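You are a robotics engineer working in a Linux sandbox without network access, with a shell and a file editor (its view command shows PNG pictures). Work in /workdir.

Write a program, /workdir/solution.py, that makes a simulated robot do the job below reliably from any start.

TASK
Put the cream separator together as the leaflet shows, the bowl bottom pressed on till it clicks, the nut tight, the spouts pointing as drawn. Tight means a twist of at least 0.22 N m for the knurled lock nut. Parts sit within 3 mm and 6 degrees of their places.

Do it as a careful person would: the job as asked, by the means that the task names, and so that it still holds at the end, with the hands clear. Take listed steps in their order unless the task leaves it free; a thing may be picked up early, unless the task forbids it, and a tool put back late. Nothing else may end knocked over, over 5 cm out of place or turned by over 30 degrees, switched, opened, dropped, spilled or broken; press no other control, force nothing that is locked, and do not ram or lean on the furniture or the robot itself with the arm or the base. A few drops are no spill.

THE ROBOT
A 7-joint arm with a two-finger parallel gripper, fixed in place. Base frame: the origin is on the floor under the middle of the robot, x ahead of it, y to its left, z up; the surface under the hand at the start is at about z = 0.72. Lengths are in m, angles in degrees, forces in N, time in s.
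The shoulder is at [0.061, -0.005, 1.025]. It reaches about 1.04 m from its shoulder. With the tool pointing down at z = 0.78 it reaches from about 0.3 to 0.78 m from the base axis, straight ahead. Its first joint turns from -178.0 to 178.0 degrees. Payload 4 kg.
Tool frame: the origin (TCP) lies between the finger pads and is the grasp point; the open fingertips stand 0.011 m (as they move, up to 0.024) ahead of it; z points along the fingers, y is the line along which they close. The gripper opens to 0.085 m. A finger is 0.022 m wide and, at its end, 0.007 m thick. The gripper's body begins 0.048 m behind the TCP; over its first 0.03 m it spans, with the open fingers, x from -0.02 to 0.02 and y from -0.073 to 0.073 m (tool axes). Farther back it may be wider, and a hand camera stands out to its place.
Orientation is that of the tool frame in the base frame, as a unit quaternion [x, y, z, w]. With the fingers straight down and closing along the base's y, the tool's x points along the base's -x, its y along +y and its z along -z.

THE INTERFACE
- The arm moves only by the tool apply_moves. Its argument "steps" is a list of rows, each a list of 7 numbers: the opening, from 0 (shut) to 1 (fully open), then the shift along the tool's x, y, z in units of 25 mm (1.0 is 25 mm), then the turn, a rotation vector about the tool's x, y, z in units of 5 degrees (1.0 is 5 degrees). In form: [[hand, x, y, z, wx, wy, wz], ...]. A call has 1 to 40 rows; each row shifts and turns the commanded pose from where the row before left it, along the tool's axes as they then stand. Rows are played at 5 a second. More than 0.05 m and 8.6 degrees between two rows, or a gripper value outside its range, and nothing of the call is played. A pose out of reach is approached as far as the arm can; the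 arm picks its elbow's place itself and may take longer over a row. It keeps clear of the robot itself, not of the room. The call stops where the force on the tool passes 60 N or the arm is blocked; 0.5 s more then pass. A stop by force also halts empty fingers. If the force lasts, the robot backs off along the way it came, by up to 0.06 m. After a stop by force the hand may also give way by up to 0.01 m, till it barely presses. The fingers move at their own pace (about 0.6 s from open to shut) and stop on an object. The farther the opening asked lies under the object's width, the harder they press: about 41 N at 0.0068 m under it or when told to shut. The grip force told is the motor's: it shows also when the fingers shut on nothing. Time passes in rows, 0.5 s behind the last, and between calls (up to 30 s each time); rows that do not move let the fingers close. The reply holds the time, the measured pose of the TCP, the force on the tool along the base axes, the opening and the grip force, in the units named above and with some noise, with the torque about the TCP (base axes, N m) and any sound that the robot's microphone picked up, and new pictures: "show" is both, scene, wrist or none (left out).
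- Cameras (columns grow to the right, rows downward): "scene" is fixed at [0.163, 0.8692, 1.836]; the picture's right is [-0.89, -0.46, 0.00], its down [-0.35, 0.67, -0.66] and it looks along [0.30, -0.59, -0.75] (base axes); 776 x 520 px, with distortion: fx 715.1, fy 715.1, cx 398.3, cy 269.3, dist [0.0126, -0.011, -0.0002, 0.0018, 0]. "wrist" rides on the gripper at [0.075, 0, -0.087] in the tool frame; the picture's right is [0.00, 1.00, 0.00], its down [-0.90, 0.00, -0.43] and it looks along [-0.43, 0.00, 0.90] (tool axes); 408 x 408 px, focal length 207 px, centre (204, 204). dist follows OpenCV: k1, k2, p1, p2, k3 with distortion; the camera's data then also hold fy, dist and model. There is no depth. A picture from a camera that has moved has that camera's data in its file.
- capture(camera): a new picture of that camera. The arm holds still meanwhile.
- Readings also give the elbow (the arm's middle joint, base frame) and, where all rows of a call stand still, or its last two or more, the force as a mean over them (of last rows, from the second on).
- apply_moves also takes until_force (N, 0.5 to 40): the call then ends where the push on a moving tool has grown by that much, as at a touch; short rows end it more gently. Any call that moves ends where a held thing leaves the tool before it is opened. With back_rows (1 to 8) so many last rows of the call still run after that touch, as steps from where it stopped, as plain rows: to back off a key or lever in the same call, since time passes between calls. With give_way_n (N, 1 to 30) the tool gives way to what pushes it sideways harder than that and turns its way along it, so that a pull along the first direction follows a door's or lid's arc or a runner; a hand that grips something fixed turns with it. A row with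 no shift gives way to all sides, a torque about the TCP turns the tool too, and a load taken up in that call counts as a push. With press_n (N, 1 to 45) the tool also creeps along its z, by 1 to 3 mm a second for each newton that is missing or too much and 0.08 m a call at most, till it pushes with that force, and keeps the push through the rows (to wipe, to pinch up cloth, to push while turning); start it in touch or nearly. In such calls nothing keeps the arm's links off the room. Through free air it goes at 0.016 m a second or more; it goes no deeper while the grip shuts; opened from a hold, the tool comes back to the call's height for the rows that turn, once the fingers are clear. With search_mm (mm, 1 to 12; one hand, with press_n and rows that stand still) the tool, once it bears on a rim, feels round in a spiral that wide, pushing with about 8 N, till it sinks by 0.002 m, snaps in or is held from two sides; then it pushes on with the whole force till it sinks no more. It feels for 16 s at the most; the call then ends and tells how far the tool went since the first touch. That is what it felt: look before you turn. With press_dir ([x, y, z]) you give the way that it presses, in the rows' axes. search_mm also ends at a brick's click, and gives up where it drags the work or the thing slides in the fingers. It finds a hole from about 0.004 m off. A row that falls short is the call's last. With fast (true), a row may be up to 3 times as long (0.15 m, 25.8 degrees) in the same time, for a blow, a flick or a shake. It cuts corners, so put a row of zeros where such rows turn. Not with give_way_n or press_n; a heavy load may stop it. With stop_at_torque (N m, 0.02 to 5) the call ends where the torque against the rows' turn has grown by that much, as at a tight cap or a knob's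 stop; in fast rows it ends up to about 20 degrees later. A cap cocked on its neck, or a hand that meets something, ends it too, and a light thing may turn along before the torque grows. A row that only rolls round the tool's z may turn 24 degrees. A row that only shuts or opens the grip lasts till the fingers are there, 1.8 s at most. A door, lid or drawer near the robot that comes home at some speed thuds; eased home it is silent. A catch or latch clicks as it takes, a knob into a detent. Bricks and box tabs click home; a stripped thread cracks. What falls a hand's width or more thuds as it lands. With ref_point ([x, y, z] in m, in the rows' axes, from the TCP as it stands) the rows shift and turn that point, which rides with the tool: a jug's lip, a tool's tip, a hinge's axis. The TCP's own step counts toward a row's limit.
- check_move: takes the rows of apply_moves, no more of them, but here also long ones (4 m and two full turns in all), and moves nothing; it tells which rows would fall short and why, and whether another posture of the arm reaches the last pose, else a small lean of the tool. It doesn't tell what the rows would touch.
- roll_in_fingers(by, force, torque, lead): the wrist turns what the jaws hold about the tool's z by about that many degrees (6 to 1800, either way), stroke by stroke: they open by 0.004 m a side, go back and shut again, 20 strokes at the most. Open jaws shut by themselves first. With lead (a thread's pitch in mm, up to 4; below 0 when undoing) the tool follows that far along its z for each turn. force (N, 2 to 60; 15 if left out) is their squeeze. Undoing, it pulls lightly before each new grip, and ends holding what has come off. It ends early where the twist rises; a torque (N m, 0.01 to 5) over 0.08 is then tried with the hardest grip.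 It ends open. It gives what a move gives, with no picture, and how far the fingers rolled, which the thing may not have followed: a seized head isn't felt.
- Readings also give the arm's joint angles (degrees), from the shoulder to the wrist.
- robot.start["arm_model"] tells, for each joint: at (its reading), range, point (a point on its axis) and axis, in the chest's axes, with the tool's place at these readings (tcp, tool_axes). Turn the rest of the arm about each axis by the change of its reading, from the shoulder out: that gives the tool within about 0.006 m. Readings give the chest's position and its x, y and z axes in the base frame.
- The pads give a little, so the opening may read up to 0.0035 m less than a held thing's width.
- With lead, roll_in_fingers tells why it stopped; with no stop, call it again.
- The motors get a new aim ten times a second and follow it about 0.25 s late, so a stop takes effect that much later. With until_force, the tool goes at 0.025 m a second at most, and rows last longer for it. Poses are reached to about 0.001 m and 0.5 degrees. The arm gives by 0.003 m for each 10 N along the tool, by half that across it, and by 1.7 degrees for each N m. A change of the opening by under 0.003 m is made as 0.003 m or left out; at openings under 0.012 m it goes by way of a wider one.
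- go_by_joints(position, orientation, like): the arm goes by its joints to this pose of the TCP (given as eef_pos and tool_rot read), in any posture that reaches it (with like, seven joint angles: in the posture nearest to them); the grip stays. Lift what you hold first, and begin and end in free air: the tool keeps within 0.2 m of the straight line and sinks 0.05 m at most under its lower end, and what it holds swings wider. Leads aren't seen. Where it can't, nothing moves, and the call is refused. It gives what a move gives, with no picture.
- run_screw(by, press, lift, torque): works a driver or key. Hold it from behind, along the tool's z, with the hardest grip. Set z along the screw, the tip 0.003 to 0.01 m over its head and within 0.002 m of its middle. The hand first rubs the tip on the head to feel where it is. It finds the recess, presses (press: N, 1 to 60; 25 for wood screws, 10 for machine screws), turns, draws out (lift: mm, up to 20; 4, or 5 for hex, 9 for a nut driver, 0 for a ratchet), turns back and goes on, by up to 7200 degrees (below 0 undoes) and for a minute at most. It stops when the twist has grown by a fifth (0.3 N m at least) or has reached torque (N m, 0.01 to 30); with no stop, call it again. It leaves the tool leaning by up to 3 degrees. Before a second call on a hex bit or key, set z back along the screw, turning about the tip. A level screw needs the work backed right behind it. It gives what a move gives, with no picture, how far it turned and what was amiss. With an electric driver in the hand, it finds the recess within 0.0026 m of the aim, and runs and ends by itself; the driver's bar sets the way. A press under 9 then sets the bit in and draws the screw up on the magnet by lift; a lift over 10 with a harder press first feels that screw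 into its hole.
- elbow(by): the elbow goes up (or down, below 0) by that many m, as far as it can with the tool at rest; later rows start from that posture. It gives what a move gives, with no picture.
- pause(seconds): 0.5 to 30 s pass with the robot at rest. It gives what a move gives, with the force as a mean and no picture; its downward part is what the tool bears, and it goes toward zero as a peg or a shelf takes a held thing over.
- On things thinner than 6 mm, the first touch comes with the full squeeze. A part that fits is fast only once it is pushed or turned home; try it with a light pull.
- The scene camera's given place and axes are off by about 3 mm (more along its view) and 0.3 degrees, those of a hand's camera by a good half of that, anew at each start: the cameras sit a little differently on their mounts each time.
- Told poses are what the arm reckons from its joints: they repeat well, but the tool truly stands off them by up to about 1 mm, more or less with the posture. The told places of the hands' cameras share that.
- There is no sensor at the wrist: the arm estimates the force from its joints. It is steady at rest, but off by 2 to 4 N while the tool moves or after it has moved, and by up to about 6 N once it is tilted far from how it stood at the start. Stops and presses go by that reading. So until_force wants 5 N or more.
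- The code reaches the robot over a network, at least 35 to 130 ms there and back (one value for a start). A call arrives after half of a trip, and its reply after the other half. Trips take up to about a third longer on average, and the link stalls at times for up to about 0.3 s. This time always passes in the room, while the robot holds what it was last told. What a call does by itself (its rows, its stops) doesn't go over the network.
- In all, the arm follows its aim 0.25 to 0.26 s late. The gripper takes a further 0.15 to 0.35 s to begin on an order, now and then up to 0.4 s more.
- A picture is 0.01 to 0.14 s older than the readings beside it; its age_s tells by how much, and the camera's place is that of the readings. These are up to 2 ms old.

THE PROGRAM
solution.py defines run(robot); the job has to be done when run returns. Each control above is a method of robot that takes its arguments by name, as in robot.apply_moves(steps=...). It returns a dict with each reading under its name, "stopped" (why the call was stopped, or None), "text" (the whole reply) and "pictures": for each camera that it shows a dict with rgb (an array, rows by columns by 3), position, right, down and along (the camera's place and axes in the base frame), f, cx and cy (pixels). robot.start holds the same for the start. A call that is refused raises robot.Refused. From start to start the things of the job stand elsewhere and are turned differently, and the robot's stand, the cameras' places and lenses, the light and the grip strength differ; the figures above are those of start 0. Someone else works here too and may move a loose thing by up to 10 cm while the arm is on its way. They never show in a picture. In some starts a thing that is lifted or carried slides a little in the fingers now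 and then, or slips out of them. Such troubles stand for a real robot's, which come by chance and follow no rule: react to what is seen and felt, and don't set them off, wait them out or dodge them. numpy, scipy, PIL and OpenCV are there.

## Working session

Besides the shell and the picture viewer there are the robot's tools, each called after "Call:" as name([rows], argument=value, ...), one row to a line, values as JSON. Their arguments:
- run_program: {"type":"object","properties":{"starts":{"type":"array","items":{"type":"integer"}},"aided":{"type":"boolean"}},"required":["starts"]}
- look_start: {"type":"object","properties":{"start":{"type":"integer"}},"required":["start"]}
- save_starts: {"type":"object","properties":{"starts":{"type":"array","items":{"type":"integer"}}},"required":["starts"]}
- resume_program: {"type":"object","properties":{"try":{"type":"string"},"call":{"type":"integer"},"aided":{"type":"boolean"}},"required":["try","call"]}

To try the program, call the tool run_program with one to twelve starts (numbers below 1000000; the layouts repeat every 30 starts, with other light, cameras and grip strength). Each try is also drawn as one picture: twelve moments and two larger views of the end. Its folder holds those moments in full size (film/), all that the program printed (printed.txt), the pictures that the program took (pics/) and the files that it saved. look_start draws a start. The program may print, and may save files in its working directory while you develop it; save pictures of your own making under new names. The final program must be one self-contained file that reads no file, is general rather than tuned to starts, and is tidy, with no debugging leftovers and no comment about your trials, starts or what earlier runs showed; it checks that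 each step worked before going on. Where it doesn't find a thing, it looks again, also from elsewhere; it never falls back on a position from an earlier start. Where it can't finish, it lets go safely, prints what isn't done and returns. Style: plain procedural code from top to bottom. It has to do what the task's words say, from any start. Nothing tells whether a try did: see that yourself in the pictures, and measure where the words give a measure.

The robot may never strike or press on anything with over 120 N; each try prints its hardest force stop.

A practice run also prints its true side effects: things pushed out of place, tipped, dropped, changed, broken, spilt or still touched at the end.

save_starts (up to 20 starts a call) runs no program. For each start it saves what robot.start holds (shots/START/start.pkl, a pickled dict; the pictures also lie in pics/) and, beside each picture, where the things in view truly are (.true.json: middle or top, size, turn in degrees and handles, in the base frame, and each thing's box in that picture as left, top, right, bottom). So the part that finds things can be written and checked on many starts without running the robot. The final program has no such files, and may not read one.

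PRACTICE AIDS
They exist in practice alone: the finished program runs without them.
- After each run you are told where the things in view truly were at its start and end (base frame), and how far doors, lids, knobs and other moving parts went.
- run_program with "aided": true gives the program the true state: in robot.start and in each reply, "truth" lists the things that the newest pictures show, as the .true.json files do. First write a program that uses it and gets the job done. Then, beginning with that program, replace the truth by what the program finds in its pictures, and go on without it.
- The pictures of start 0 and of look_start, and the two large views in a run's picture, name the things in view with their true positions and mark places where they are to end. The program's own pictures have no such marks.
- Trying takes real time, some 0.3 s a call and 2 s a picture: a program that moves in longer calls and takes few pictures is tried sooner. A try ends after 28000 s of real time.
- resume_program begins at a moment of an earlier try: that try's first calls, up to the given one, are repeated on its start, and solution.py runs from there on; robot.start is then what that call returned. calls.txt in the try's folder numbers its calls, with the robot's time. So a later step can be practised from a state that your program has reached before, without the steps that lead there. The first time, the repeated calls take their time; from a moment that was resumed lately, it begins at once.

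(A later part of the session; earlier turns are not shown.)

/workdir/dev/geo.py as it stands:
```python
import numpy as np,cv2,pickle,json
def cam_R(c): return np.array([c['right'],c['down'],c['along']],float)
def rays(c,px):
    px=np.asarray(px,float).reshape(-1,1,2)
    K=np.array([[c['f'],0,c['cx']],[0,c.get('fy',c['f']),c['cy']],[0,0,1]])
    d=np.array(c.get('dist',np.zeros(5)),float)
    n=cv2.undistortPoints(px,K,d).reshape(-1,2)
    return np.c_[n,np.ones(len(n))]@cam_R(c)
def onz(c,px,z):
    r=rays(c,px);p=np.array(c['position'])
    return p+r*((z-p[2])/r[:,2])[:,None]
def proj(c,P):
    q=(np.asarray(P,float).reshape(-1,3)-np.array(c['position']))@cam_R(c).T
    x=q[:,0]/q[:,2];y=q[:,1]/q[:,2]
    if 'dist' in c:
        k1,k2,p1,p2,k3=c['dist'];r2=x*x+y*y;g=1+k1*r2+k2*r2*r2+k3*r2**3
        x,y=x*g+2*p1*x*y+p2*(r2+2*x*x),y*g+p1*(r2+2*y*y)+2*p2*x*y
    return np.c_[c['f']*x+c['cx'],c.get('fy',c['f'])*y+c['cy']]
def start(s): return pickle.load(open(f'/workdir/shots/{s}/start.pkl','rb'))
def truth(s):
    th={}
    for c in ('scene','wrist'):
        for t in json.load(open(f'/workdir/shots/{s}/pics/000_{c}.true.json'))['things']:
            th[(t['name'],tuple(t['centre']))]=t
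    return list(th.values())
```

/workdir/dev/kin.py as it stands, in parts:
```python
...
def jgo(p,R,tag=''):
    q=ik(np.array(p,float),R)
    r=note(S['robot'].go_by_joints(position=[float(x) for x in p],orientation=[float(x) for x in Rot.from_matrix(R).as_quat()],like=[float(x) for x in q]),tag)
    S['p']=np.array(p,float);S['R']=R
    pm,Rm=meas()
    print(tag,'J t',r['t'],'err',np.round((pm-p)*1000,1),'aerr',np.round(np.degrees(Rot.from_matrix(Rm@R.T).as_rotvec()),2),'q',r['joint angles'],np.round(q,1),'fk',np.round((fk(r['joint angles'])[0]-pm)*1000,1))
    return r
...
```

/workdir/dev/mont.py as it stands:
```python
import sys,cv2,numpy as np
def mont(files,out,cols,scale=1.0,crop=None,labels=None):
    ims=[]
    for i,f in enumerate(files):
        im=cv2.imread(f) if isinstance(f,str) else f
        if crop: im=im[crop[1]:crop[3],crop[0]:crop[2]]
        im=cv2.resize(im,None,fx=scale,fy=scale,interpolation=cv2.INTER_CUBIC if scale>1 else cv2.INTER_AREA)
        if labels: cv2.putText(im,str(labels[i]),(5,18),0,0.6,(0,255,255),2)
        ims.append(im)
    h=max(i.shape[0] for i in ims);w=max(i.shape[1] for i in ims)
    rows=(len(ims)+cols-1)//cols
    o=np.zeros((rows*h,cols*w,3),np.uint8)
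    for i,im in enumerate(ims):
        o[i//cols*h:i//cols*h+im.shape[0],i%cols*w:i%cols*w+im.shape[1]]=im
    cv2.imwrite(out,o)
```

Call:
run_program(starts=[3,5,13,26], aided=true)

```text
start 3: the program ran to its end; ended at 59 s after 20 calls; force stops 0; side effects: none; picture: runs/007_start3/film.png
truly, at the start (base frame, m): separator base middle [0.53, 0.065, 0.77], turned -90.0 degrees; rubber ring middle [0.362, 0.322, 0.737], turned -87.0 degrees; cone disc middle [0.358, 0.403, 0.743], turned -87.0 degrees; cone disc middle [0.447, 0.245, 0.743], turned -87.0 degrees; cone disc middle [0.443, 0.326, 0.743], turned -87.0 degrees; cone disc middle [0.439, 0.407, 0.743], turned -87.0 degrees; cone disc middle [0.529, 0.249, 0.743], turned -87.0 degrees; cone disc middle [0.525, 0.33, 0.743], turned -87.0 degrees; top disc middle [0.596, 0.505, 0.738], turned 149.0 degrees; bowl hood middle [0.61, 0.253, 0.75], turned -87.0 degrees; skim milk spout middle [0.449, -0.152, 0.765], turned -92.0 degrees; cream spout middle [0.389, -0.411, 0.74], turned -67.0 degrees; float chamber middle [0.76, -0.033, 0.737], turned -60.0 degrees; float middle [0.636, 0.365, 0.735], turned -51.0 degrees; milk tank middle [0.619, -0.335, 0.768], turned 165.0 degrees; tap pin middle [0.395, 0.476, 0.776], turned -87.0 degrees
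truly, at the end (base frame, m): separator base middle [0.53, 0.065, 0.77], turned -90.0 degrees; rubber ring middle [0.362, 0.322, 0.737], turned -87.0 degrees; cone disc middle [0.358, 0.403, 0.743], turned -87.0 degrees; cone disc middle [0.447, 0.245, 0.743], turned -87.0 degrees; cone disc middle [0.443, 0.326, 0.743], turned -87.0 degrees; cone disc middle [0.439, 0.407, 0.743], turned -87.0 degrees; cone disc middle [0.529, 0.249, 0.743], turned -87.0 degrees; cone disc middle [0.525, 0.33, 0.743], turned -87.0 degrees; top disc middle [0.596, 0.505, 0.738], turned 149.0 degrees; bowl hood middle [0.61, 0.253, 0.75], turned -87.0 degrees; skim milk spout middle [0.449, -0.152, 0.765], turned -92.0 degrees; cream spout middle [0.389, -0.411, 0.74], turned -67.0 degrees; float chamber middle [0.76, -0.033, 0.737], turned -60.0 degrees; float middle [0.636, 0.365, 0.735], turned -51.0 degrees; milk tank middle [0.619, -0.335, 0.768], turned 165.0 degrees; tap pin middle [0.395, 0.476, 0.776], turned -87.0 degrees

start 5: the program ran to its end; ended at 61 s after 20 calls; force stops 0; side effects: none; picture: runs/007_start5/film.png
truly, at the start (base frame, m): separator base middle [0.58, -0.035, 0.77], turned -90.0 degrees; rubber ring middle [0.428, 0.228, 0.737], turned -90.0 degrees; cone disc middle [0.428, 0.309, 0.743], turned -90.0 degrees; cone disc middle [0.509, 0.147, 0.743], turned -90.0 degrees; cone disc middle [0.509, 0.228, 0.743], turned -90.0 degrees; cone disc middle [0.509, 0.309, 0.743], turned -90.0 degrees; cone disc middle [0.591, 0.147, 0.743], turned -90.0 degrees; cone disc middle [0.591, 0.228, 0.743], turned -90.0 degrees; top disc middle [0.57, 0.393, 0.738], turned 161.0 degrees; bowl hood middle [0.672, 0.147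, 0.75], turned -90.0 degrees; skim milk spout middle [0.473, -0.258, 0.765], turned -82.0 degrees; cream spout middle [0.417, -0.489, 0.741], turned -9.0 degrees; float chamber middle [0.781, -0.152, 0.737], turned 1.0 degrees; float middle [0.709, 0.373, 0.735], turned 122.0 degrees; milk tank middle [0.612, -0.438, 0.768], turned -6.0 degrees; tap pin middle [0.468, 0.38, 0.776], turned -90.0 degrees
truly, at the end (base frame, m): separator base middle [0.58, -0.035, 0.77], turned -90.0 degrees; rubber ring middle [0.428, 0.228, 0.737], turned -90.0 degrees; cone disc middle [0.428, 0.309, 0.743], turned -90.0 degrees; cone disc middle [0.509, 0.147, 0.743], turned -90.0 degrees; cone disc middle [0.509, 0.228, 0.743], turned -90.0 degrees; cone disc middle [0.509, 0.309, 0.743], turned -90.0 degrees; cone disc middle [0.591, 0.147, 0.743], turned -90.0 degrees; cone disc middle [0.591, 0.228, 0.743], turned -90.0 degrees; top disc middle [0.57, 0.393, 0.738], turned 161.0 degrees; bowl hood middle [0.672, 0.147, 0.75], turned -90.0 degrees; skim milk spout middle [0.473, -0.258, 0.765], turned -82.0 degrees; cream spout middle [0.417, -0.489, 0.741], turned -9.0 degrees; float chamber middle [0.781, -0.152, 0.737], turned 1.0 degrees; float middle [0.709, 0.373, 0.735], turned 122.0 degrees; milk tank middle [0.612, -0.438, 0.768], turned -6.0 degrees; tap pin middle [0.468, 0.38, 0.776], turned -90.0 degrees

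start 13: the program ran to its end; ended at 46 s after 16 calls; force stops 0; side effects: dining curtains redge was changed; picture: runs/007_start13/film.png
truly, at the start (base frame, m): separator base middle [0.505, 0.315, 0.77], turned -45.0 degrees; rubber ring middle [0.216, 0.408, 0.737], turned -42.0 degrees; cone disc middle [0.156, 0.463, 0.743], turned -42.0 degrees; cone disc middle [0.33, 0.414, 0.743], turned -42.0 degrees; cone disc middle [0.27, 0.468, 0.743], turned -42.0 degrees; cone disc middle [0.21, 0.523, 0.743], turned -42.0 degrees; cone disc middle [0.385, 0.475, 0.743], turned -42.0 degrees; cone disc middle [0.325, 0.529, 0.743], turned -42.0 degrees; top disc middle [0.3, 0.685, 0.738], turned 177.0 degrees; bowl hood middle [0.44, 0.535, 0.75], turned -42.0 degrees; skim milk spout middle [0.58, 0.082, 0.765], turned -46.0 degrees; cream spout middle [0.661, -0.099, 0.741], turned -87.0 degrees; float chamber middle [0.706, 0.202, 0.744], turned -46.0 degrees; float middle [0.373, 0.611, 0.735], turned 132.0 degrees; milk tank middle [0.88, 0.05, 0.768], turned 172.0 degrees; tap pin middle [0.13, 0.54, 0.776], turned -42.0 degrees
truly, at the end (base frame, m): separator base middle [0.505, 0.315, 0.77], turned -45.0 degrees; rubber ring middle [0.216, 0.408, 0.737], turned -42.0 degrees; cone disc middle [0.156, 0.463, 0.743], turned -42.0 degrees; cone disc middle [0.33, 0.414, 0.743], turned -42.0 degrees; cone disc middle [0.27, 0.468, 0.743], turned -42.0 degrees; cone disc middle [0.21, 0.523, 0.743], turned -42.0 degrees; cone disc middle [0.385, 0.475, 0.743], turned -42.0 degrees; cone disc middle [0.325, 0.529, 0.743], turned -42.0 degrees; top disc middle [0.3, 0.685, 0.738], turned 177.0 degrees; bowl hood middle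 [0.44, 0.535, 0.75], turned -42.0 degrees; skim milk spout middle [0.58, 0.082, 0.765], turned -46.0 degrees; cream spout middle [0.661, -0.099, 0.741], turned -87.0 degrees; float chamber middle [0.706, 0.202, 0.744], turned -46.0 degrees; float middle [0.373, 0.611, 0.735], turned 132.0 degrees; milk tank middle [0.88, 0.05, 0.768], turned 172.0 degrees; tap pin middle [0.13, 0.54, 0.776], turned -42.0 degrees

start 26: the program ran to its end; ended at 48 s after 16 calls; force stops 0; side effects: none; picture: runs/007_start26/film.png
truly, at the start (base frame, m): separator base middle [0.63, 0.015, 0.77], turned -90.0 degrees; rubber ring middle [0.478, 0.278, 0.737], turned -90.0 degrees; cone disc middle [0.478, 0.359, 0.743], turned -90.0 degrees; cone disc middle [0.559, 0.197, 0.743], turned -90.0 degrees; cone disc middle [0.559, 0.278, 0.743], turned -90.0 degrees; cone disc middle [0.559, 0.359, 0.743], turned -90.0 degrees; cone disc middle [0.641, 0.197, 0.743], turned -90.0 degrees; cone disc middle [0.641, 0.278, 0.743], turned -90.0 degrees; top disc middle [0.626, 0.449, 0.738], turned -36.0 degrees; bowl hood middle [0.868, 0.034, 0.743], turned 9.0 degrees; skim milk spout middle [0.532, -0.203, 0.765], turned -89.0 degrees; cream spout middle [0.483, -0.41, 0.741], turned -160.0 degrees; float chamber middle [0.706, -0.2, 0.744], turned -89.0 degrees; float middle [0.596, 0.536, 0.728], turned -107.0 degrees; milk tank middle [0.716, -0.376, 0.768], turned 115.0 degrees; tap pin middle [0.518, 0.43, 0.776], turned -90.0 degrees
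truly, at the end (base frame, m): separator base middle [0.63, 0.015, 0.77], turned -90.0 degrees; rubber ring middle [0.478, 0.278, 0.737], turned -90.0 degrees; cone disc middle [0.478, 0.359, 0.743], turned -90.0 degrees; cone disc middle [0.559, 0.197, 0.743], turned -90.0 degrees; cone disc middle [0.559, 0.278, 0.743], turned -90.0 degrees; cone disc middle [0.559, 0.359, 0.743], turned -90.0 degrees; cone disc middle [0.641, 0.197, 0.743], turned -90.0 degrees; cone disc middle [0.641, 0.278, 0.743], turned -90.0 degrees; top disc middle [0.626, 0.449, 0.738], turned -36.0 degrees; bowl hood middle [0.868, 0.034, 0.743], turned 9.0 degrees; skim milk spout middle [0.532, -0.203, 0.765], turned -89.0 degrees; cream spout middle [0.483, -0.41, 0.741], turned -160.0 degrees; float chamber middle [0.706, -0.2, 0.744], turned -89.0 degrees; float middle [0.596, 0.536, 0.728], turned -107.0 degrees; milk tank middle [0.716, -0.376, 0.768], turned 115.0 degrees; tap pin middle [0.518, 0.43, 0.776], turned -90.0 degrees
```

```bash
cd /workdir; ls runs
```

```text
002_start1
004_start0
005_start0
006_start0
007_start13
007_start26
007_start3
007_start5
```

```bash
cd /workdir/dev; cat > lg.py <<'E'
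import pickle,glob
def load(n,s='*'):
    return pickle.load(open(glob.glob(f'/workdir/runs/{n:03d}_start{s}/log.pkl')[0],'rb'))
def pics(n,s='*',cam='wrist'):
    return [(t,r['pictures'][cam],r) for t,r in load(n,s) if r.get('pictures') and cam in r['pictures']]
E
python3 -c "
from mont import *; from lg import *
P=pics(7,5)[1:]
P=P[:10]+P[13:17]+[pics(7,26)[7]]
mont([p['rgb'][:,:,::-1].copy() for t,p,r in P],'m1.png',5,0.95,None,[t for t,p,r in P])
im=cv2.imread('../runs/007_start13/film.png');cv2.imwrite('m2.png',im[:600])
"
```

```text
(no output)
```

View /workdir/dev/m1.png

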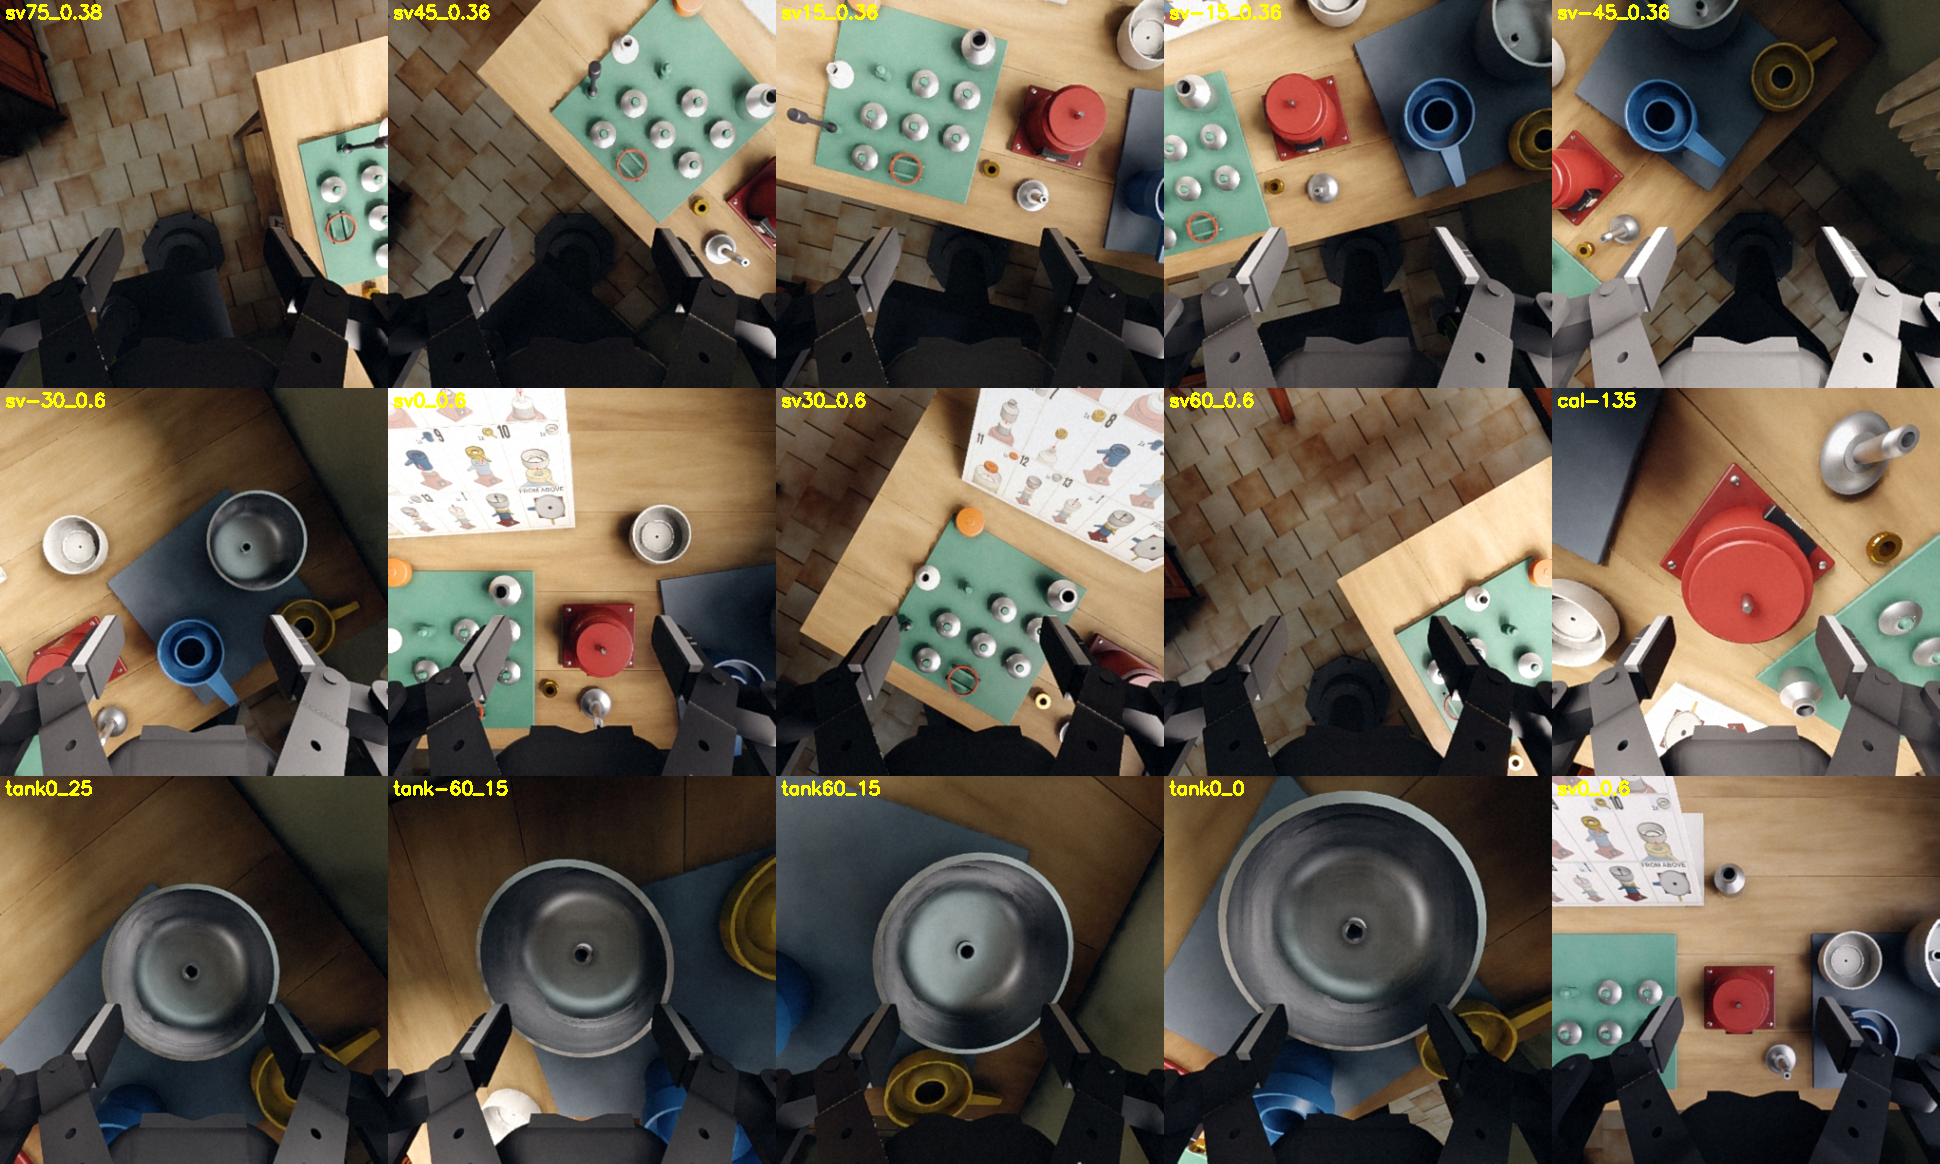

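View /workdir/dev/m2.png

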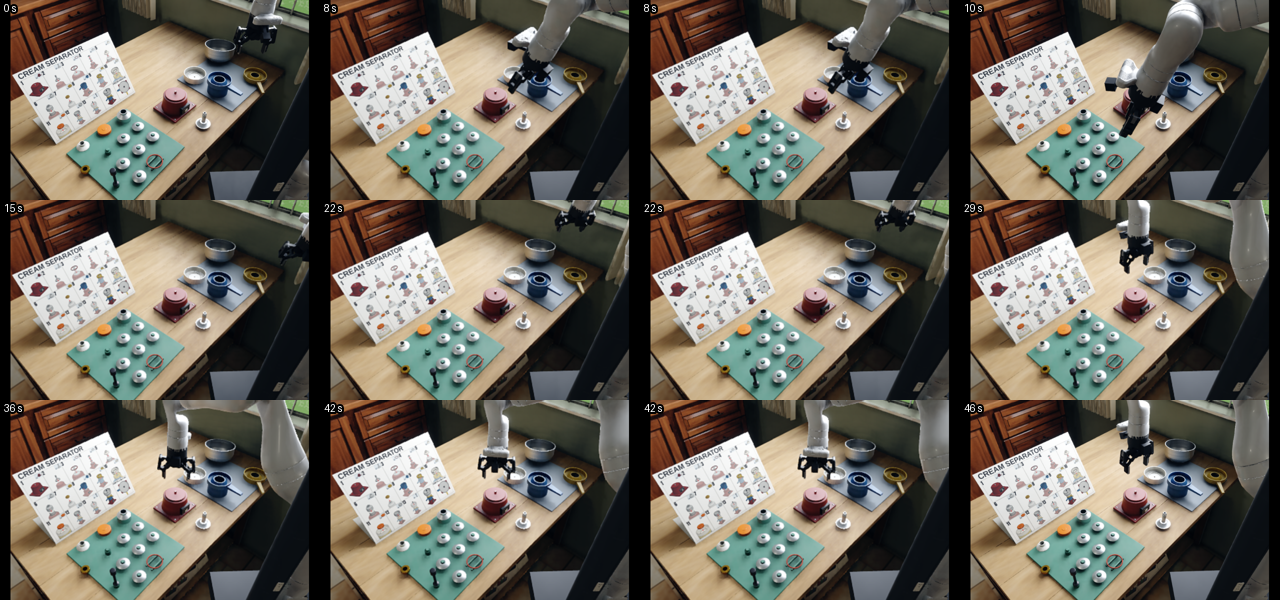

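```bash
cd /workdir/dev
cat > gm.py <<'E'
from geo import *; from lg import *; from mont import *
from scipy.spatial.transform import Rotation as Rot
import itertools
def tip(w): return 0.011+np.sqrt(0.0571**2-(w/2-0.0049)**2)-0.043
def boxes(w):
    t=tip(w);h=w/2;B=[]
    for x,y0,y1,z0,z1 in ((.0112,h,h+.0075,t-.038,t),(.0112,h,h+.014,t-.04,t-.022),(.0195,h-.006,h+.024,t-.062,t-.04)):
        B+=[((-x,y0,z0),(x,y1,z1)),((-x,-y1,z0),(x,-y0,z1))]
    B+=[((-.02,-.075,-.1),(.02,.075,-.05)),((-.0375,-.045,-.15),(.0375,.045,-.07))]
    return B
o=[]
for t,c,r in pics(6)[1:7]:
    R=Rot.from_quat(r['tool_rot']).as_matrix();p=np.array(r['eef_pos'])
    im=cv2.resize(np.uint8(255*(c['rgb'][:,:,::-1]/255.)**0.55),None,fx=1.6,fy=1.6,interpolation=cv2.INTER_CUBIC)
    for lo,hi in boxes(r['width']):
        P=np.array(list(itertools.product(*zip(lo,hi))));P[:,2]=np.maximum(P[:,2],-0.09)
        cv2.polylines(im,[cv2.convexHull(np.int32(proj(c,P@R.T+p)*1.6))],True,(0,255,0),1)
    o.append(im[320:])
mont(o,'m1.png',3)
E
python3 gm.py
```

```text
(no output)
```

View /workdir/dev/m1.png

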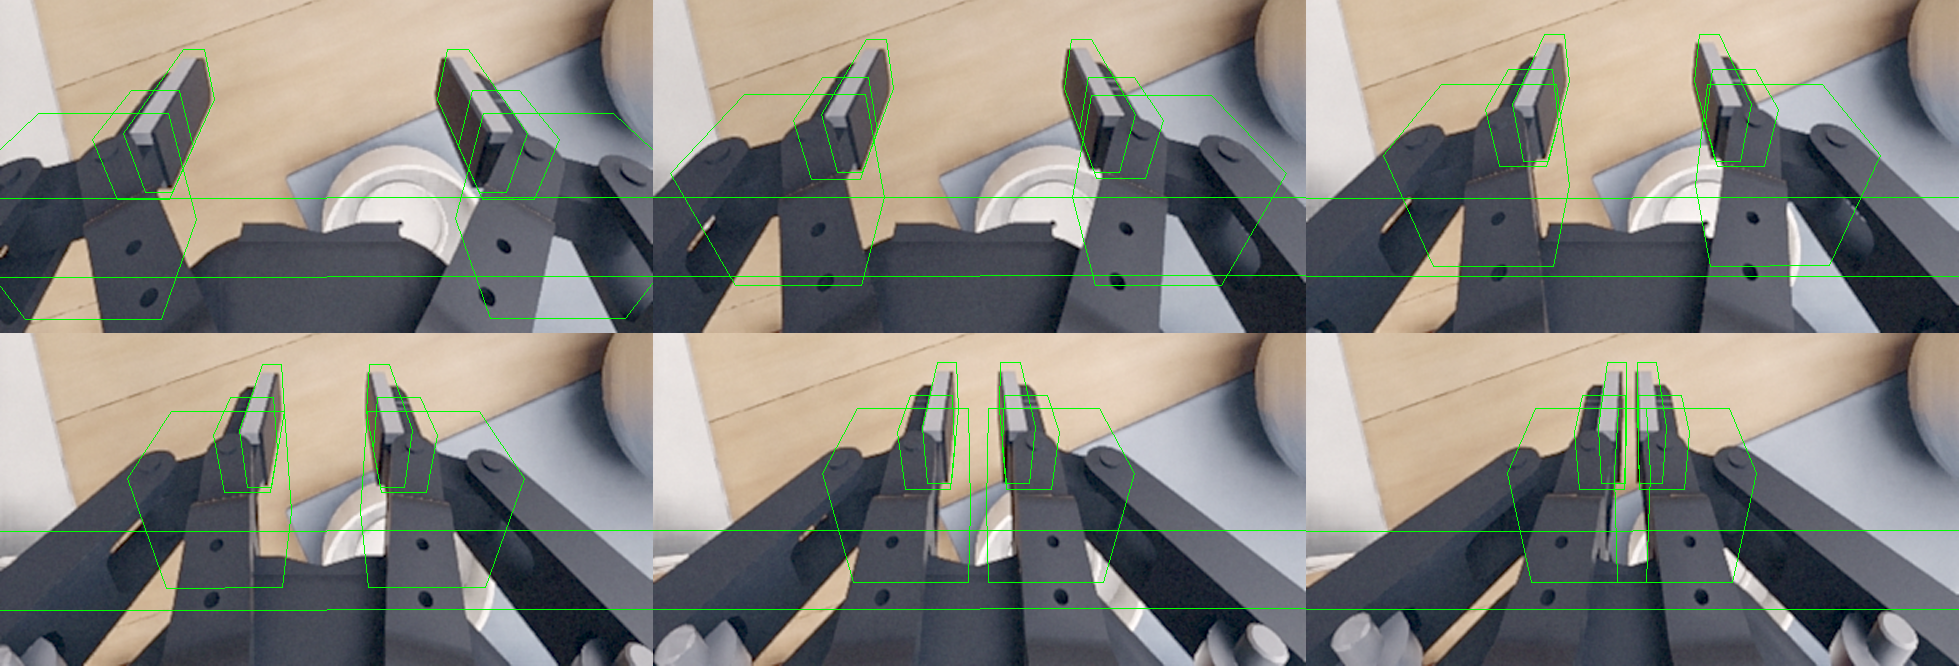

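```bash
cd /workdir/dev; mkdir -p src; cat > src/a_head.py <<'E'
"""Assembles the cream separator as its leaflet shows.

Every part is described by its turned profile. The parts are found by fitting
their edges to pictures, taken in the order of the leaflet, measured in the
hand, set down by feel, and checked in their seats before the next one follows.
"""
import cv2
import numpy as np
from scipy.ndimage import maximum_filter
from scipy.optimize import least_squares
from scipy.spatial.transform import Rotation

MM = 0.001
UP = np.array([0.0, 0.0, 1.0])
TABLE = 0.72
TRAY = 0.007

E
cat > src/b_shapes.py <<'E'
# The parts, in mm from the middle of their feet. "solid" is the cross-section (radius, height),
# "rims" are circular edges (radius, height), "walls" are cylinders (radius, from, to), "lines"
# are straight edges, and "tints" are circles (radius, height) of a known colour. The first rim
# is the one that is searched for.
PARTS = {
    "base": dict(
        solid=[(0, 0), (56, 0), (51, 78), (43.5, 78), (43.5, 86), (4, 86), (4, 100), (0, 100)],
        rims=[(51, 78), (43.3, 86), (43.5, 78), (3, 100), (4, 86)], walls=[(4, 87, 98)],
        lines=[((-66, -74, 7), (66, -74, 7)), ((-66, 74, 7), (66, 74, 7)),
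               ((-66, -74, 7), (-66, 74, 7)), ((66, -74, 7), (66, 74, 7))],
        tints=[(20, 86, "red"), (35, 86, "red")]),
    "bowl bottom": dict(
        solid=[(0, 0), (30, 0), (30, 7), (14, 19), (7.5, 19), (7.5, 72), (4, 72), (4, 40), (0, 40)],
        rims=[(30, 7), (14, 19), (4, 72), (7, 71.5)], walls=[(7.5, 22, 70)],
        tints=[(22, 13, "steel"), (2, 72, "dark")]),
    "rubber ring": dict(
        solid=[(26.5, 1), (28.5, 0), (30.5, 1), (30.5, 3), (28.5, 4), (26.5, 3)],
        rims=[(30.5, 2), (26.5, 2)],
        tints=[(28.5, 3, "red")]),
    "cone disc": dict(
        solid=[(8.25, 8.5), (25, 0), (25, 2), (8.25, 10.5)],
        rims=[(24.8, 1.5), (8.25, 10.5)],
        tints=[(17, 6, "steel"), (3, 14, "green")]),
    "top disc": dict(
        solid=[(8.25, 8.5), (25, 0), (25, 2), (11, 10), (11, 21), (8.25, 21)],
        rims=[(24.8, 1.5), (8.25, 21), (11, 21)], walls=[(11, 11, 20)],
        tints=[(18, 6, "white"), (9.7, 21, "white")]),
    "bowl hood": dict(
        solid=[(27, 0), (30, 0), (30, 26), (15, 39), (15, 46), (11.3, 46), (11.3, 37), (27, 24)],
        rims=[(29.8, 26), (11.3, 46), (15, 45.5), (30, 0)], walls=[(30, 1, 25)],
        tints=[(22, 33, "steel"), (5, 46, "dark")]),
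    "lock nut": dict(
        solid=[(7.5, 0), (16, 0), (16, 12), (7.5, 12)],
        rims=[(15.8, 11), (7.5, 12), (16, 1)], walls=[(16, 1, 11)],
        tints=[(11.5, 12, "brass"), (3, 12, "dark")]),
    "skim milk spout": dict(
        solid=[(44.5, 0), (48.5, 0), (48.5, 53), (55, 53), (55, 77), (51, 77), (51, 61), (36, 61),
               (26.5, 74), (22.8, 74), (34, 57), (44.5, 57)],
        rims=[(55, 77), (51, 77), (22.8, 74), (26.5, 74), (48.5, 0), (55, 53)],
        walls=[(55, 54, 76), (48.5, 1, 52)],
        lines=[((57, -13, 70), (121, -9, 58)), ((57, 13, 70), (121, 9, 58))],
        tints=[(43, 61, "blue"), (53, 77, "blue"), (10, 74, "dark")]),
    "cream spout": dict(
        solid=[(46, 0), (50, 0), (50, 5), (55, 5), (55, 29), (51, 29), (51, 11), (35, 11), (22.5, 24.5),
               (18.5, 24.5), (33, 7), (46, 7)],
        rims=[(55, 29), (51, 29), (18.5, 24.5), (22.5, 24.5), (35, 11), (55, 5)], walls=[(55, 6, 28)],
        lines=[((57, -10, 22), (121, -6, 10)), ((57, 10, 22), (121, 6, 10))],
        tints=[(43, 11, "yellow"), (28, 18, "yellow")]),
    "float chamber": dict(
        solid=[(2, 0), (50, 0), (50, 5), (55, 5), (55, 35), (51, 35), (51, 10), (33, 10), (33, 14),
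               (30, 14), (30, 10), (2, 10)],
        rims=[(55, 35), (51, 35), (2.2, 10), (30, 10), (55, 5)], walls=[(55, 6, 34)],
        tints=[(15, 10, "white"), (53, 35, "white")]),
    "float": dict(
        solid=[(0, 0), (28, 0), (28, 14), (8, 15), (8, 17), (0, 17)],
        rims=[(27.6, 14), (28, 0.5)], walls=[(28, 1, 13)],
        tints=[(18, 15, "orange"), (4, 17, "orange")]),
    "milk tank": dict(
        solid=[(4, 0), (50, 0), (50, 5), (58, 6), (75, 30), (79.5, 82), (75.5, 82), (71, 31), (55, 10), (4, 10)],
        rims=[(79.5, 82), (75.5, 82), (5, 12)],
        tints=[(77.5, 82, "steel"), (30, 10, "steel")]),
    "tap pin": dict(
        solid=[(0, 0), (4, 0), (4, 12), (10, 13), (10, 15), (4, 20), (4, 79), (10, 80), (10, 97), (0, 97)],
        rims=[(9.8, 96), (10, 80), (10, 14)], walls=[(10, 81, 95), (4, 22, 78)],
        tints=[(5, 97, "dark")]),
}

E
cat > src/c_geom.py <<'E'
def rot(vector):
    return cv2.Rodrigues(np.asarray(vector, float))[0]


def rot_z(degrees):
    return rot(UP * np.radians(degrees))


def rotvec(matrix):
    return Rotation.from_matrix(matrix).as_rotvec()


def pose(position=(0, 0, 0), axes=np.eye(3)):
    frame = np.eye(4)
    frame[:3, :3], frame[:3, 3] = axes, position
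    return frame


def inverse(frame):
    return pose(-frame[:3, :3].T @ frame[:3, 3], frame[:3, :3].T)


def apply(frame, points):
    return points @ frame[:3, :3].T + frame[:3, 3]


def shifted(frame, by):
    return pose(frame[:3, 3] + by, frame[:3, :3])


def wrap(degrees):
    return (degrees + 180) % 360 - 180


def heading(frame):
    return np.degrees(np.arctan2(frame[1, 0] - frame[0, 1], frame[0, 0] + frame[1, 1]))


def lean(frame):
    return np.degrees(np.arccos(np.clip(frame[2, 2], -1, 1)))


def apart(a, b):
    return np.linalg.norm(a[:2, 3] - b[:2, 3])


def circle(radius, height, count):
    angle = np.linspace(0, 2 * np.pi, count, endpoint=False)
    return np.c_[radius * np.cos(angle), radius * np.sin(angle), np.full(count, height)]


def fingertip(width):
    """How far the fingertips stand ahead of the TCP at this opening."""
    return np.sqrt(0.0571 ** 2 - (width / 2 - 0.0049) ** 2) - 0.0325


def hand_boxes(width):
    """Pads, finger links and body of the gripper as boxes (low and high corner) in the tool frame."""
    tip, gap = fingertip(width), width / 2
    boxes = [((-0.02, -0.073, -0.1), (0.02, 0.073, -0.053))]
    for half, near, far, back, front in ((0.0112, 0, 0.0075, 0.042, 0), (0.0112, 0, 0.015, 0.05, 0.022),
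                                         (0.0135, 0.005, 0.036, 0.075, 0.046)):
        boxes.append(((-half, gap + near, tip - back), (half, gap + far, tip - front)))
        boxes.append(((-half, -gap - far, tip - back), (half, -gap - near, tip - front)))
    return np.array(boxes)


E
cat > src/d_vision.py <<'E'
def prepare_parts():
    """Adds to each part its size, a raster of its cross-section and points along its edges."""
    for part in PARTS.values():
        solid = np.array(part["solid"], float)
        part["radius"], part["height"] = solid.max(0) * MM
        raster = np.zeros((300, 200), np.uint8)
        cv2.fillPoly(raster, [np.int32(np.round(solid * 2 + [0, 4]))], 1)
        part["raster"] = cv2.erode(raster, np.ones((3, 3), np.uint8)) > 0
        points, along = [], []
        for radius, height in part["rims"]:
            ring = circle(radius, height, int(np.clip(2.4 * radius, 16, 96)))
            points.append(ring)
            along.append(np.cross(UP, ring) / radius)
        for a, b in np.array(part.get("lines", []), float):
            length = np.linalg.norm(b - a)
            points.append(np.linspace(a, b, int(np.clip(length / 3, 5, 30)))[1:-1])
            along.append(np.tile((b - a) / length, (len(points[-1]), 1)))
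        part["edge"] = np.concatenate([np.full(len(p), i) for i, p in enumerate(points)])
        part["points"], part["along"] = np.vstack(points) * MM, np.vstack(along)


def make_view(picture, tool=None, width=None):
    """A picture with its camera; a wrist picture also has the hand that hides part of it."""
    axes = np.array([picture["right"], picture["down"], picture["along"]], float).T
    rgb = np.asarray(picture["rgb"], np.float32) / 255
    tone = cv2.GaussianBlur(np.sqrt(rgb + 0.03), (0, 0), 0.7)
    return dict(told=pose(picture["position"], Rotation.from_matrix(axes).as_matrix()), tool=tool, width=width,
                rgb=rgb, dx=cv2.Scharr(tone, -1, 1, 0) / 32, dy=cv2.Scharr(tone, -1, 0, 1) / 32,
                focal=np.array([picture["f"], picture.get("fy", picture["f"])]),
                centre=np.array([picture["cx"], picture["cy"]]) - 0.5, dist=picture.get("dist"))


def camera(view):
    return view["told"] if view["tool"] is None else view["told"] @ STATE["mount"]


def project(view, points):
    local = apply(inverse(camera(view)), points)
    xy = local[..., :2] / np.maximum(local[..., 2:], 0.01)
    if view["dist"] is not None:
        k1, k2, p1, p2, k3 = view["dist"]
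        x, y = np.clip(xy[..., 0], -2, 2), np.clip(xy[..., 1], -2, 2)
        r2 = x * x + y * y
        gain = 1 + r2 * (k1 + r2 * (k2 + r2 * k3))
        xy = np.stack([x * gain + 2 * p1 * x * y + p2 * (r2 + 2 * x * x),
                       y * gain + 2 * p2 * x * y + p1 * (r2 + 2 * y * y)], -1)
    return xy * view["focal"] + view["centre"]


def sample(image, pixels):
    return cv2.remap(image, pixels.astype(np.float32), None, cv2.INTER_LINEAR, borderMode=cv2.BORDER_REPLICATE)


def behind_part(name, frame, points, eye):
    """Which points the part, standing at this frame, hides from the eye."""
    part = PARTS[name]
    start = apply(inverse(frame), points)
    way = apply(inverse(frame), eye) - start
    way /= np.linalg.norm(way, axis=1, keepdims=True)
    middle = ((UP * part["height"] / 2 - start) * way).sum(1)
    size = np.hypot(part["radius"], part["height"] / 2)
    first, last = np.maximum(middle - size, 1.5 * MM), np.maximum(middle + size, 1.5 * MM)
    steps = first[:, None] + (last - first)[:, None] * np.linspace(0, 1, 48) ** 1.5
    ray = start[:, None] + way[:, None] * steps[..., None]
    column = np.minimum(np.hypot(ray[..., 0], ray[..., 1]) * 2000 + 0.5, 199).astype(int)
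    row = np.clip(ray[..., 2] * 2000 + 4.5, 0, 299).astype(int)
    return part["raster"][row, column].any(1)


def in_sight(view, points):
    """Which points lie in the picture and are not hidden by the gripper."""
    pixels = project(view, points)
    rows, columns = view["rgb"].shape[:2]
    free = (pixels > 3).all(1) & (pixels < [columns - 4, rows - 4]).all(1)
    if view["tool"] is None:
        return free
    eye = apply(inverse(view["tool"]), camera(view)[:3, 3])
    way = apply(inverse(view["tool"]), points) - eye + 1e-9
    for low, high in hand_boxes(view["width"]):
        a, b = (low - 1.2 * MM - eye) / way, (high + 1.2 * MM - eye) / way
        free &= np.minimum(a, b).max(1) > np.minimum(np.maximum(a, b).min(1), 1)
    return free & (pixels[:, 1] < 0.8 * rows)


def visible_edges(name, frame, view, cover=()):
    """Points on the part's edges and outline that this view shows, their directions and edge numbers."""
    part = PARTS[name]
    eye = camera(view)[:3, 3]
    x, y, _ = apply(inverse(frame), eye)
    points, along, edge = [part["points"]], [part["along"]], [part["edge"]]
    for number, (radius, low, high) in enumerate(part.get("walls", [])):
        if np.hypot(x, y) > 1.3 * radius * MM:
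            heights = np.linspace(low, high, int((high - low) / 3) + 2)
            for side in (-1, 1):
                angle = np.arctan2(y, x) + side * np.arccos(radius * MM / np.hypot(x, y))
                points.append((np.outer(heights, UP) + radius * np.array([np.cos(angle), np.sin(angle), 0])) * MM)
                along.append(np.tile(UP, (len(heights), 1)))
                edge.append(np.full(len(heights), -1 - number))
    points, along, edge = np.vstack(points), np.vstack(along), np.concatenate(edge)
    world = apply(frame, points)
    free = in_sight(view, world)
    for other, place in [(name, frame), *cover]:
        if free.any():
            free[free] = ~behind_part(other, place, world[free], eye)
    return points[free], along[free], edge[free]


def edge_profiles(name, frame, view, offsets, cover):
    """The edge strength across each visible edge point, and how the point moves with the part's pose."""
    points, along, edge = visible_edges(name, frame, view, cover)
    if len(points) < 8:
        return None
    world = apply(frame, points)
    pixels = project(view, world)
    tangent = project(view, apply(frame, points + along * 1e-4)) - pixels
    tangent /= np.linalg.norm(tangent, axis=1, keepdims=True) + 1e-12
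    normal = tangent[:, ::-1] * [1, -1]
    across = pixels[:, None] + normal[:, None] * offsets[:, None]
    dx, dy = sample(view["dx"], across), sample(view["dy"], across)
    crossing = np.linalg.norm(dx * normal[:, None, :1] + dy * normal[:, None, 1:], axis=2)
    running = np.linalg.norm(dx * tangent[:, None, :1] + dy * tangent[:, None, 1:], axis=2)
    slope = np.stack([((project(view, world + step) - pixels) * normal).sum(1) for step in np.eye(3) * 1e-4], 1) * 1e4
    arm = world - apply(frame, UP * PARTS[name]["height"] / 2)
    return dict(points=points, edge=edge, pixels=pixels, normal=normal, crossing=crossing, view=view,
                strength=np.maximum(crossing - 1.5 * running, 0), slope=np.c_[slope, np.cross(arm, slope)])


def moved(name, frame, change):
    middle = apply(frame, UP * PARTS[name]["height"] / 2)
    turn = rot(change[3:])
    return pose(middle + change[:3] + turn @ (frame[:3, 3] - middle), turn @ frame[:3, :3])


def nearest_edges(profile, offsets):
    """For each point the offset in pixels of the nearest edge, and the trust in it."""
    crossing = profile["crossing"]
    peak = np.zeros(crossing.shape, bool)
    peak[:, 1:-1] = (crossing[:, 1:-1] >= crossing[:, :-2]) & (crossing[:, 1:-1] > crossing[:, 2:])
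    trust = peak * profile["strength"] / (profile["strength"] + FAINT)
    best = np.clip((trust * np.exp(-offsets ** 2 / 3)).argmax(1), 1, len(offsets) - 2)
    rows = np.arange(len(best))
    before, at, after = crossing[rows, best - 1], crossing[rows, best], crossing[rows, best + 1]
    between = np.clip(0.5 * (before - after) / np.minimum(before - 2 * at + after, -1e-9), -0.5, 0.5)
    return offsets[best] + between * (offsets[1] - offsets[0]), trust[rows, best]


def fit(name, guess, views, shift=3, rise=2, tilt=2, spin=0, cover=()):
    """Fits the part to the views from a guess that is off by about so many mm and degrees.

    Gives the pose, the share of its visible edges that the pictures bear out, and the matched edges.
    """
    spread = np.r_[np.array([shift, shift, rise]) * MM, np.radians([tilt, tilt, spin])] + 1e-6
    random = np.random.default_rng(0)
    frame, total = guess, np.zeros(6)
    for scale in (1.0, 0.3):
        offsets = np.arange(-14, 14.1, 0.5)
        profiles = [p for p in (edge_profiles(name, frame, view, offsets, cover) for view in views) if p]
        if not profiles:
            return guess, 0.0, []
        strength = np.vstack([p["strength"] for p in profiles])
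        slope = np.vstack([p["slope"] for p in profiles])
        keep = random.permutation(len(slope))[:500]
        strength, slope = strength[keep] / (strength[keep] + 2 * FAINT), slope[keep]
        mean, sigma = np.zeros(6), spread * scale
        for blur in (2.5, 2, 1.5, 1, 0.5)[0 if scale == 1 else 2:]:
            table = cv2.GaussianBlur(strength, (0, 1), blur * scale ** 0.5)
            trials = mean + sigma * random.normal(size=(400, 6))
            trials[0] = mean
            index = np.clip(np.rint(trials @ slope.T * 2) + len(offsets) // 2, 0, len(offsets) - 1).astype(int)
            merit = table[np.arange(len(slope)), index].mean(1) - 0.004 * (((total + trials) / spread) ** 2).sum(1)
            best = trials[np.argsort(-merit)[:20]]
            mean, sigma = best[:6].mean(0), best.std(0) + 0.05 * spread * scale
        frame, total = moved(name, frame, mean), total + mean
    offsets = np.arange(-2.5, 2.6, 0.5)
    for _ in range(3):
        profiles = [p for p in (edge_profiles(name, frame, view, offsets, cover) for view in views) if p]
        if not profiles:
            return guess, 0.0, []
        for profile in profiles:
            profile["miss"], profile["trust"] = nearest_edges(profile, offsets)
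        slope, miss, trust = (np.concatenate([p[key] for p in profiles]) for key in ("slope", "miss", "trust"))
        change = np.zeros(6)
        for _ in range(4):
            weight = trust / (1 + ((miss - slope @ change) / 0.6) ** 2)
            change = np.linalg.solve(slope.T @ (slope * weight[:, None]) + np.diag(spread ** -2),
                                     slope.T @ (weight * miss) - total / spread ** 2)
        frame, total = moved(name, frame, change), total + change
    return frame, float(np.mean(trust * np.exp(-(miss - slope @ change) ** 2))), profiles


def calibrate(base, views):
    """Finds how the wrist camera sits on its mount from views of the base; gives the base's pose."""
    for shift in (3, 1):
        matches = [p for view in views for p in fit("base", base, [view], shift, 1, 0.3, 2)[2]]

        def misfit(x):
            STATE["mount"] = pose(x[:3] * MM, rot(x[3:6] * MM))
            frame = pose(base[:3, 3] + x[6:9] * MM, rot_z(x[9]) @ base[:3, :3])
            errors = [np.sqrt(p["trust"]) * (((project(p["view"], apply(frame, p["points"])) - p["pixels"])
                                              * p["normal"]).sum(1) - p["miss"]) for p in matches]
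            return np.concatenate(errors + [x[:3] / 2, x[3:6] / 3])

        x = least_squares(misfit, np.zeros(10), loss="soft_l1", f_scale=0.5).x
        misfit(x)
        base = pose(base[:3, 3] + x[6:9] * MM, rot_z(x[9]) @ base[:3, :3])
    return base


E
cat > vis.py <<'E'
import glob,pickle,sys
STATE={};FAINT=0.01
for f in ('a_head','b_shapes','c_geom','d_vision','e_find'):
    try: exec(compile(open(f'/workdir/dev/src/{f}.py').read(),f,'exec'))
    except FileNotFoundError: pass
STATE['mount']=np.eye(4); prepare_parts()
from lg import *; from mont import mont
def V(r,cam='wrist'):
    if cam=='scene': return make_view(r['pictures'][cam])
    return make_view(r['pictures'][cam],pose(r['eef_pos'],Rotation.from_quat(r['tool_rot']).as_matrix()),r['width'])
NM={'separator base':'base'}
def tpose(t):
    n=NM.get(t['name'],t['name']);c=np.array(t['centre']);y=t['yaw']-90
    if 'spout' in n: c=c-0.0335*np.array([np.cos(np.radians(y)),np.sin(np.radians(y)),0])
    return n,pose(c-UP*PARTS[n]['height']/2,rot_z(y))
def truths(log):
    T={}
    for _,r in log:
        for t in r.get('truth',[]): T[(t['name'],tuple(t['centre']))]=t
    return [tpose(t)+(t,) for t in T.values()]
def show(name,frame,view,size=300,cover=(),zoom=1.25,label=None,extra=()):
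    part=PARTS[name];ctr=apply(frame,UP*part['height']/2);p=project(view,ctr[None])[0]
    d=apply(inverse(camera(view)),ctr)[2];h=max(part['radius'],part['height']/2)*view['focal'][0]/max(d,0.03)*zoom;s=size/(2*h)
    M=np.array([[s,0,size/2-s*p[0]],[0,s,size/2-s*p[1]]])
    im=cv2.warpAffine(np.uint8(255*view['rgb'][:,:,::-1]**0.8),M,(size,size),flags=cv2.INTER_CUBIC)
    for (n,f),col in zip([(name,frame),*extra],[(0,255,0),(255,0,255),(0,255,255)]):
        pts=visible_edges(n,f,view,cover)[0]
        if len(pts):
            for u in project(view,apply(f,pts))*s+M[:,2]: cv2.circle(im,(int(u[0]*16),int(u[1]*16)),14,col,-1,cv2.LINE_AA,4)
    if label: cv2.putText(im,label,(3,14),0,0.45,(0,255,255),1)
    return im
def fmt(f): return f"({f[0,3]*1000:.1f},{f[1,3]*1000:.1f},{f[2,3]*1000:.1f}) l{lean(f):.1f} h{heading(f):.1f}"
E
cat > t1.py <<'E'
from vis import *
import time
o=[]
for s in (3,5,13,26):
    STATE['mount']=np.eye(4)
    L=load(7,s);T=truths(L);b=[f for n,f,t in T if n=='base'][0]
    cal=[V(r) for t,r in L if t.startswith('cal')];sv=[V(r) for t,r in L if t.startswith('sv')]
    for vs in (cal,cal+sv):
        STATE['mount']=np.eye(4);t0=time.time()
        f=calibrate(b,vs);M=STATE['mount']
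        print(s,'err',np.round((f-b)[:3,3]*1000,2),round(wrap(heading(f)-heading(b)),2),'mount',np.round(M[:3,3]*1000,2),np.round(np.degrees(rotvec(M[:3,:3])),2),round(time.time()-t0,1),[ (np.round((fit('base',f,[v],1,.01,.01,1)[0]-f)[:2,3]*1000,2).tolist()) for v in cal])
    o+=[show('base',f,v,380,zoom=1.6) for v in cal[:2]]
    if s in (3,5):
        tv=[V(r) for t,r in L if t.startswith('tank')];tk=[f for n,f,t in T if n=='milk tank'][0]
        f,q,_=fit('milk tank',tk,tv);print(fmt(f),fmt(tk),q);o+=[show('milk tank',f,tv[-1],380)]
mont(o,'m1.png',5)
E
python3 t1.py
```

```text
3 err [ 0.45 -0.51 -2.19] -0.2 mount [-0.97 -2.08  0.18] [0.09 0.25 0.04] 0.4 [[-0.04, 0.43], [-0.05, 0.06], [0.22, -0.17], [-0.55, -0.21]]
3 err [ 0.47 -0.48  1.81] -0.13 mount [-0.6  -0.54 -3.18] [ 0.04  0.15 -0.08] 0.6 [[-0.11, 0.41], [-0.14, 0.2], [0.2, -0.17], [-0.61, -0.29]]
(618.3,-335.7,730.4) l1.1 h75.0 (619.0,-335.0,727.0) l0.0 h75.0 0.4953329921328484
5 err [-0.59  0.41  3.7 ] 0.1 mount [-0.44 -0.62 -0.2 ] [0.09 0.15 0.06] 0.4 [[0.16, 0.2], [-0.33, 0.08], [0.17, -0.14], [-0.44, -0.05]]
5 err [-0.58  0.36  0.88] 0.15 mount [ 0.29 -1.73  2.51] [ 0.13 -0.07  0.  ] 0.8 [[0.16, 0.25], [-0.1, 0.4], [0.12, -0.14], [-0.61, 0.03]]
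(612.7,-437.1,729.4) l0.8 h-96.0 (612.0,-438.0,727.0) l0.0 h-96.0 0.48024790302873926
13 err [ 1.09 -0.23  2.34] 0.15 mount [-1.4   2.32 -0.09] [ 0.61 -0.18 -0.03] 0.4 [[-0.11, -0.12], [0.29, 0.06], [-0.19, 0.1], [0.14, 0.08]]
13 err [ 1.06 -0.23  2.97] -0.05 mount [-1.01  1.65 -1.11] [ 0.31 -0.3   0.07] 0.5 [[-0.05, -0.22], [0.03, 0.14], [-0.06, 0.05], [0.31, -0.02]]
26 err [-0.13 -0.79 -3.48] -0.01 mount [-3.21 -1.06 -0.39] [0.03 0.19 0.05] 0.3 [[0.18, 0.3], [-0.07, 0.07], [0.14, -0.2], [-0.62, -0.01]]
26 err [-0.14 -0.81  0.13] -0.06 mount [-2.69  0.64 -3.59] [0.08 0.02 0.12] 0.7 [[0.15, 0.47], [0.06, 0.21], [0.07, -0.17], [-0.71, -0.05]]
```

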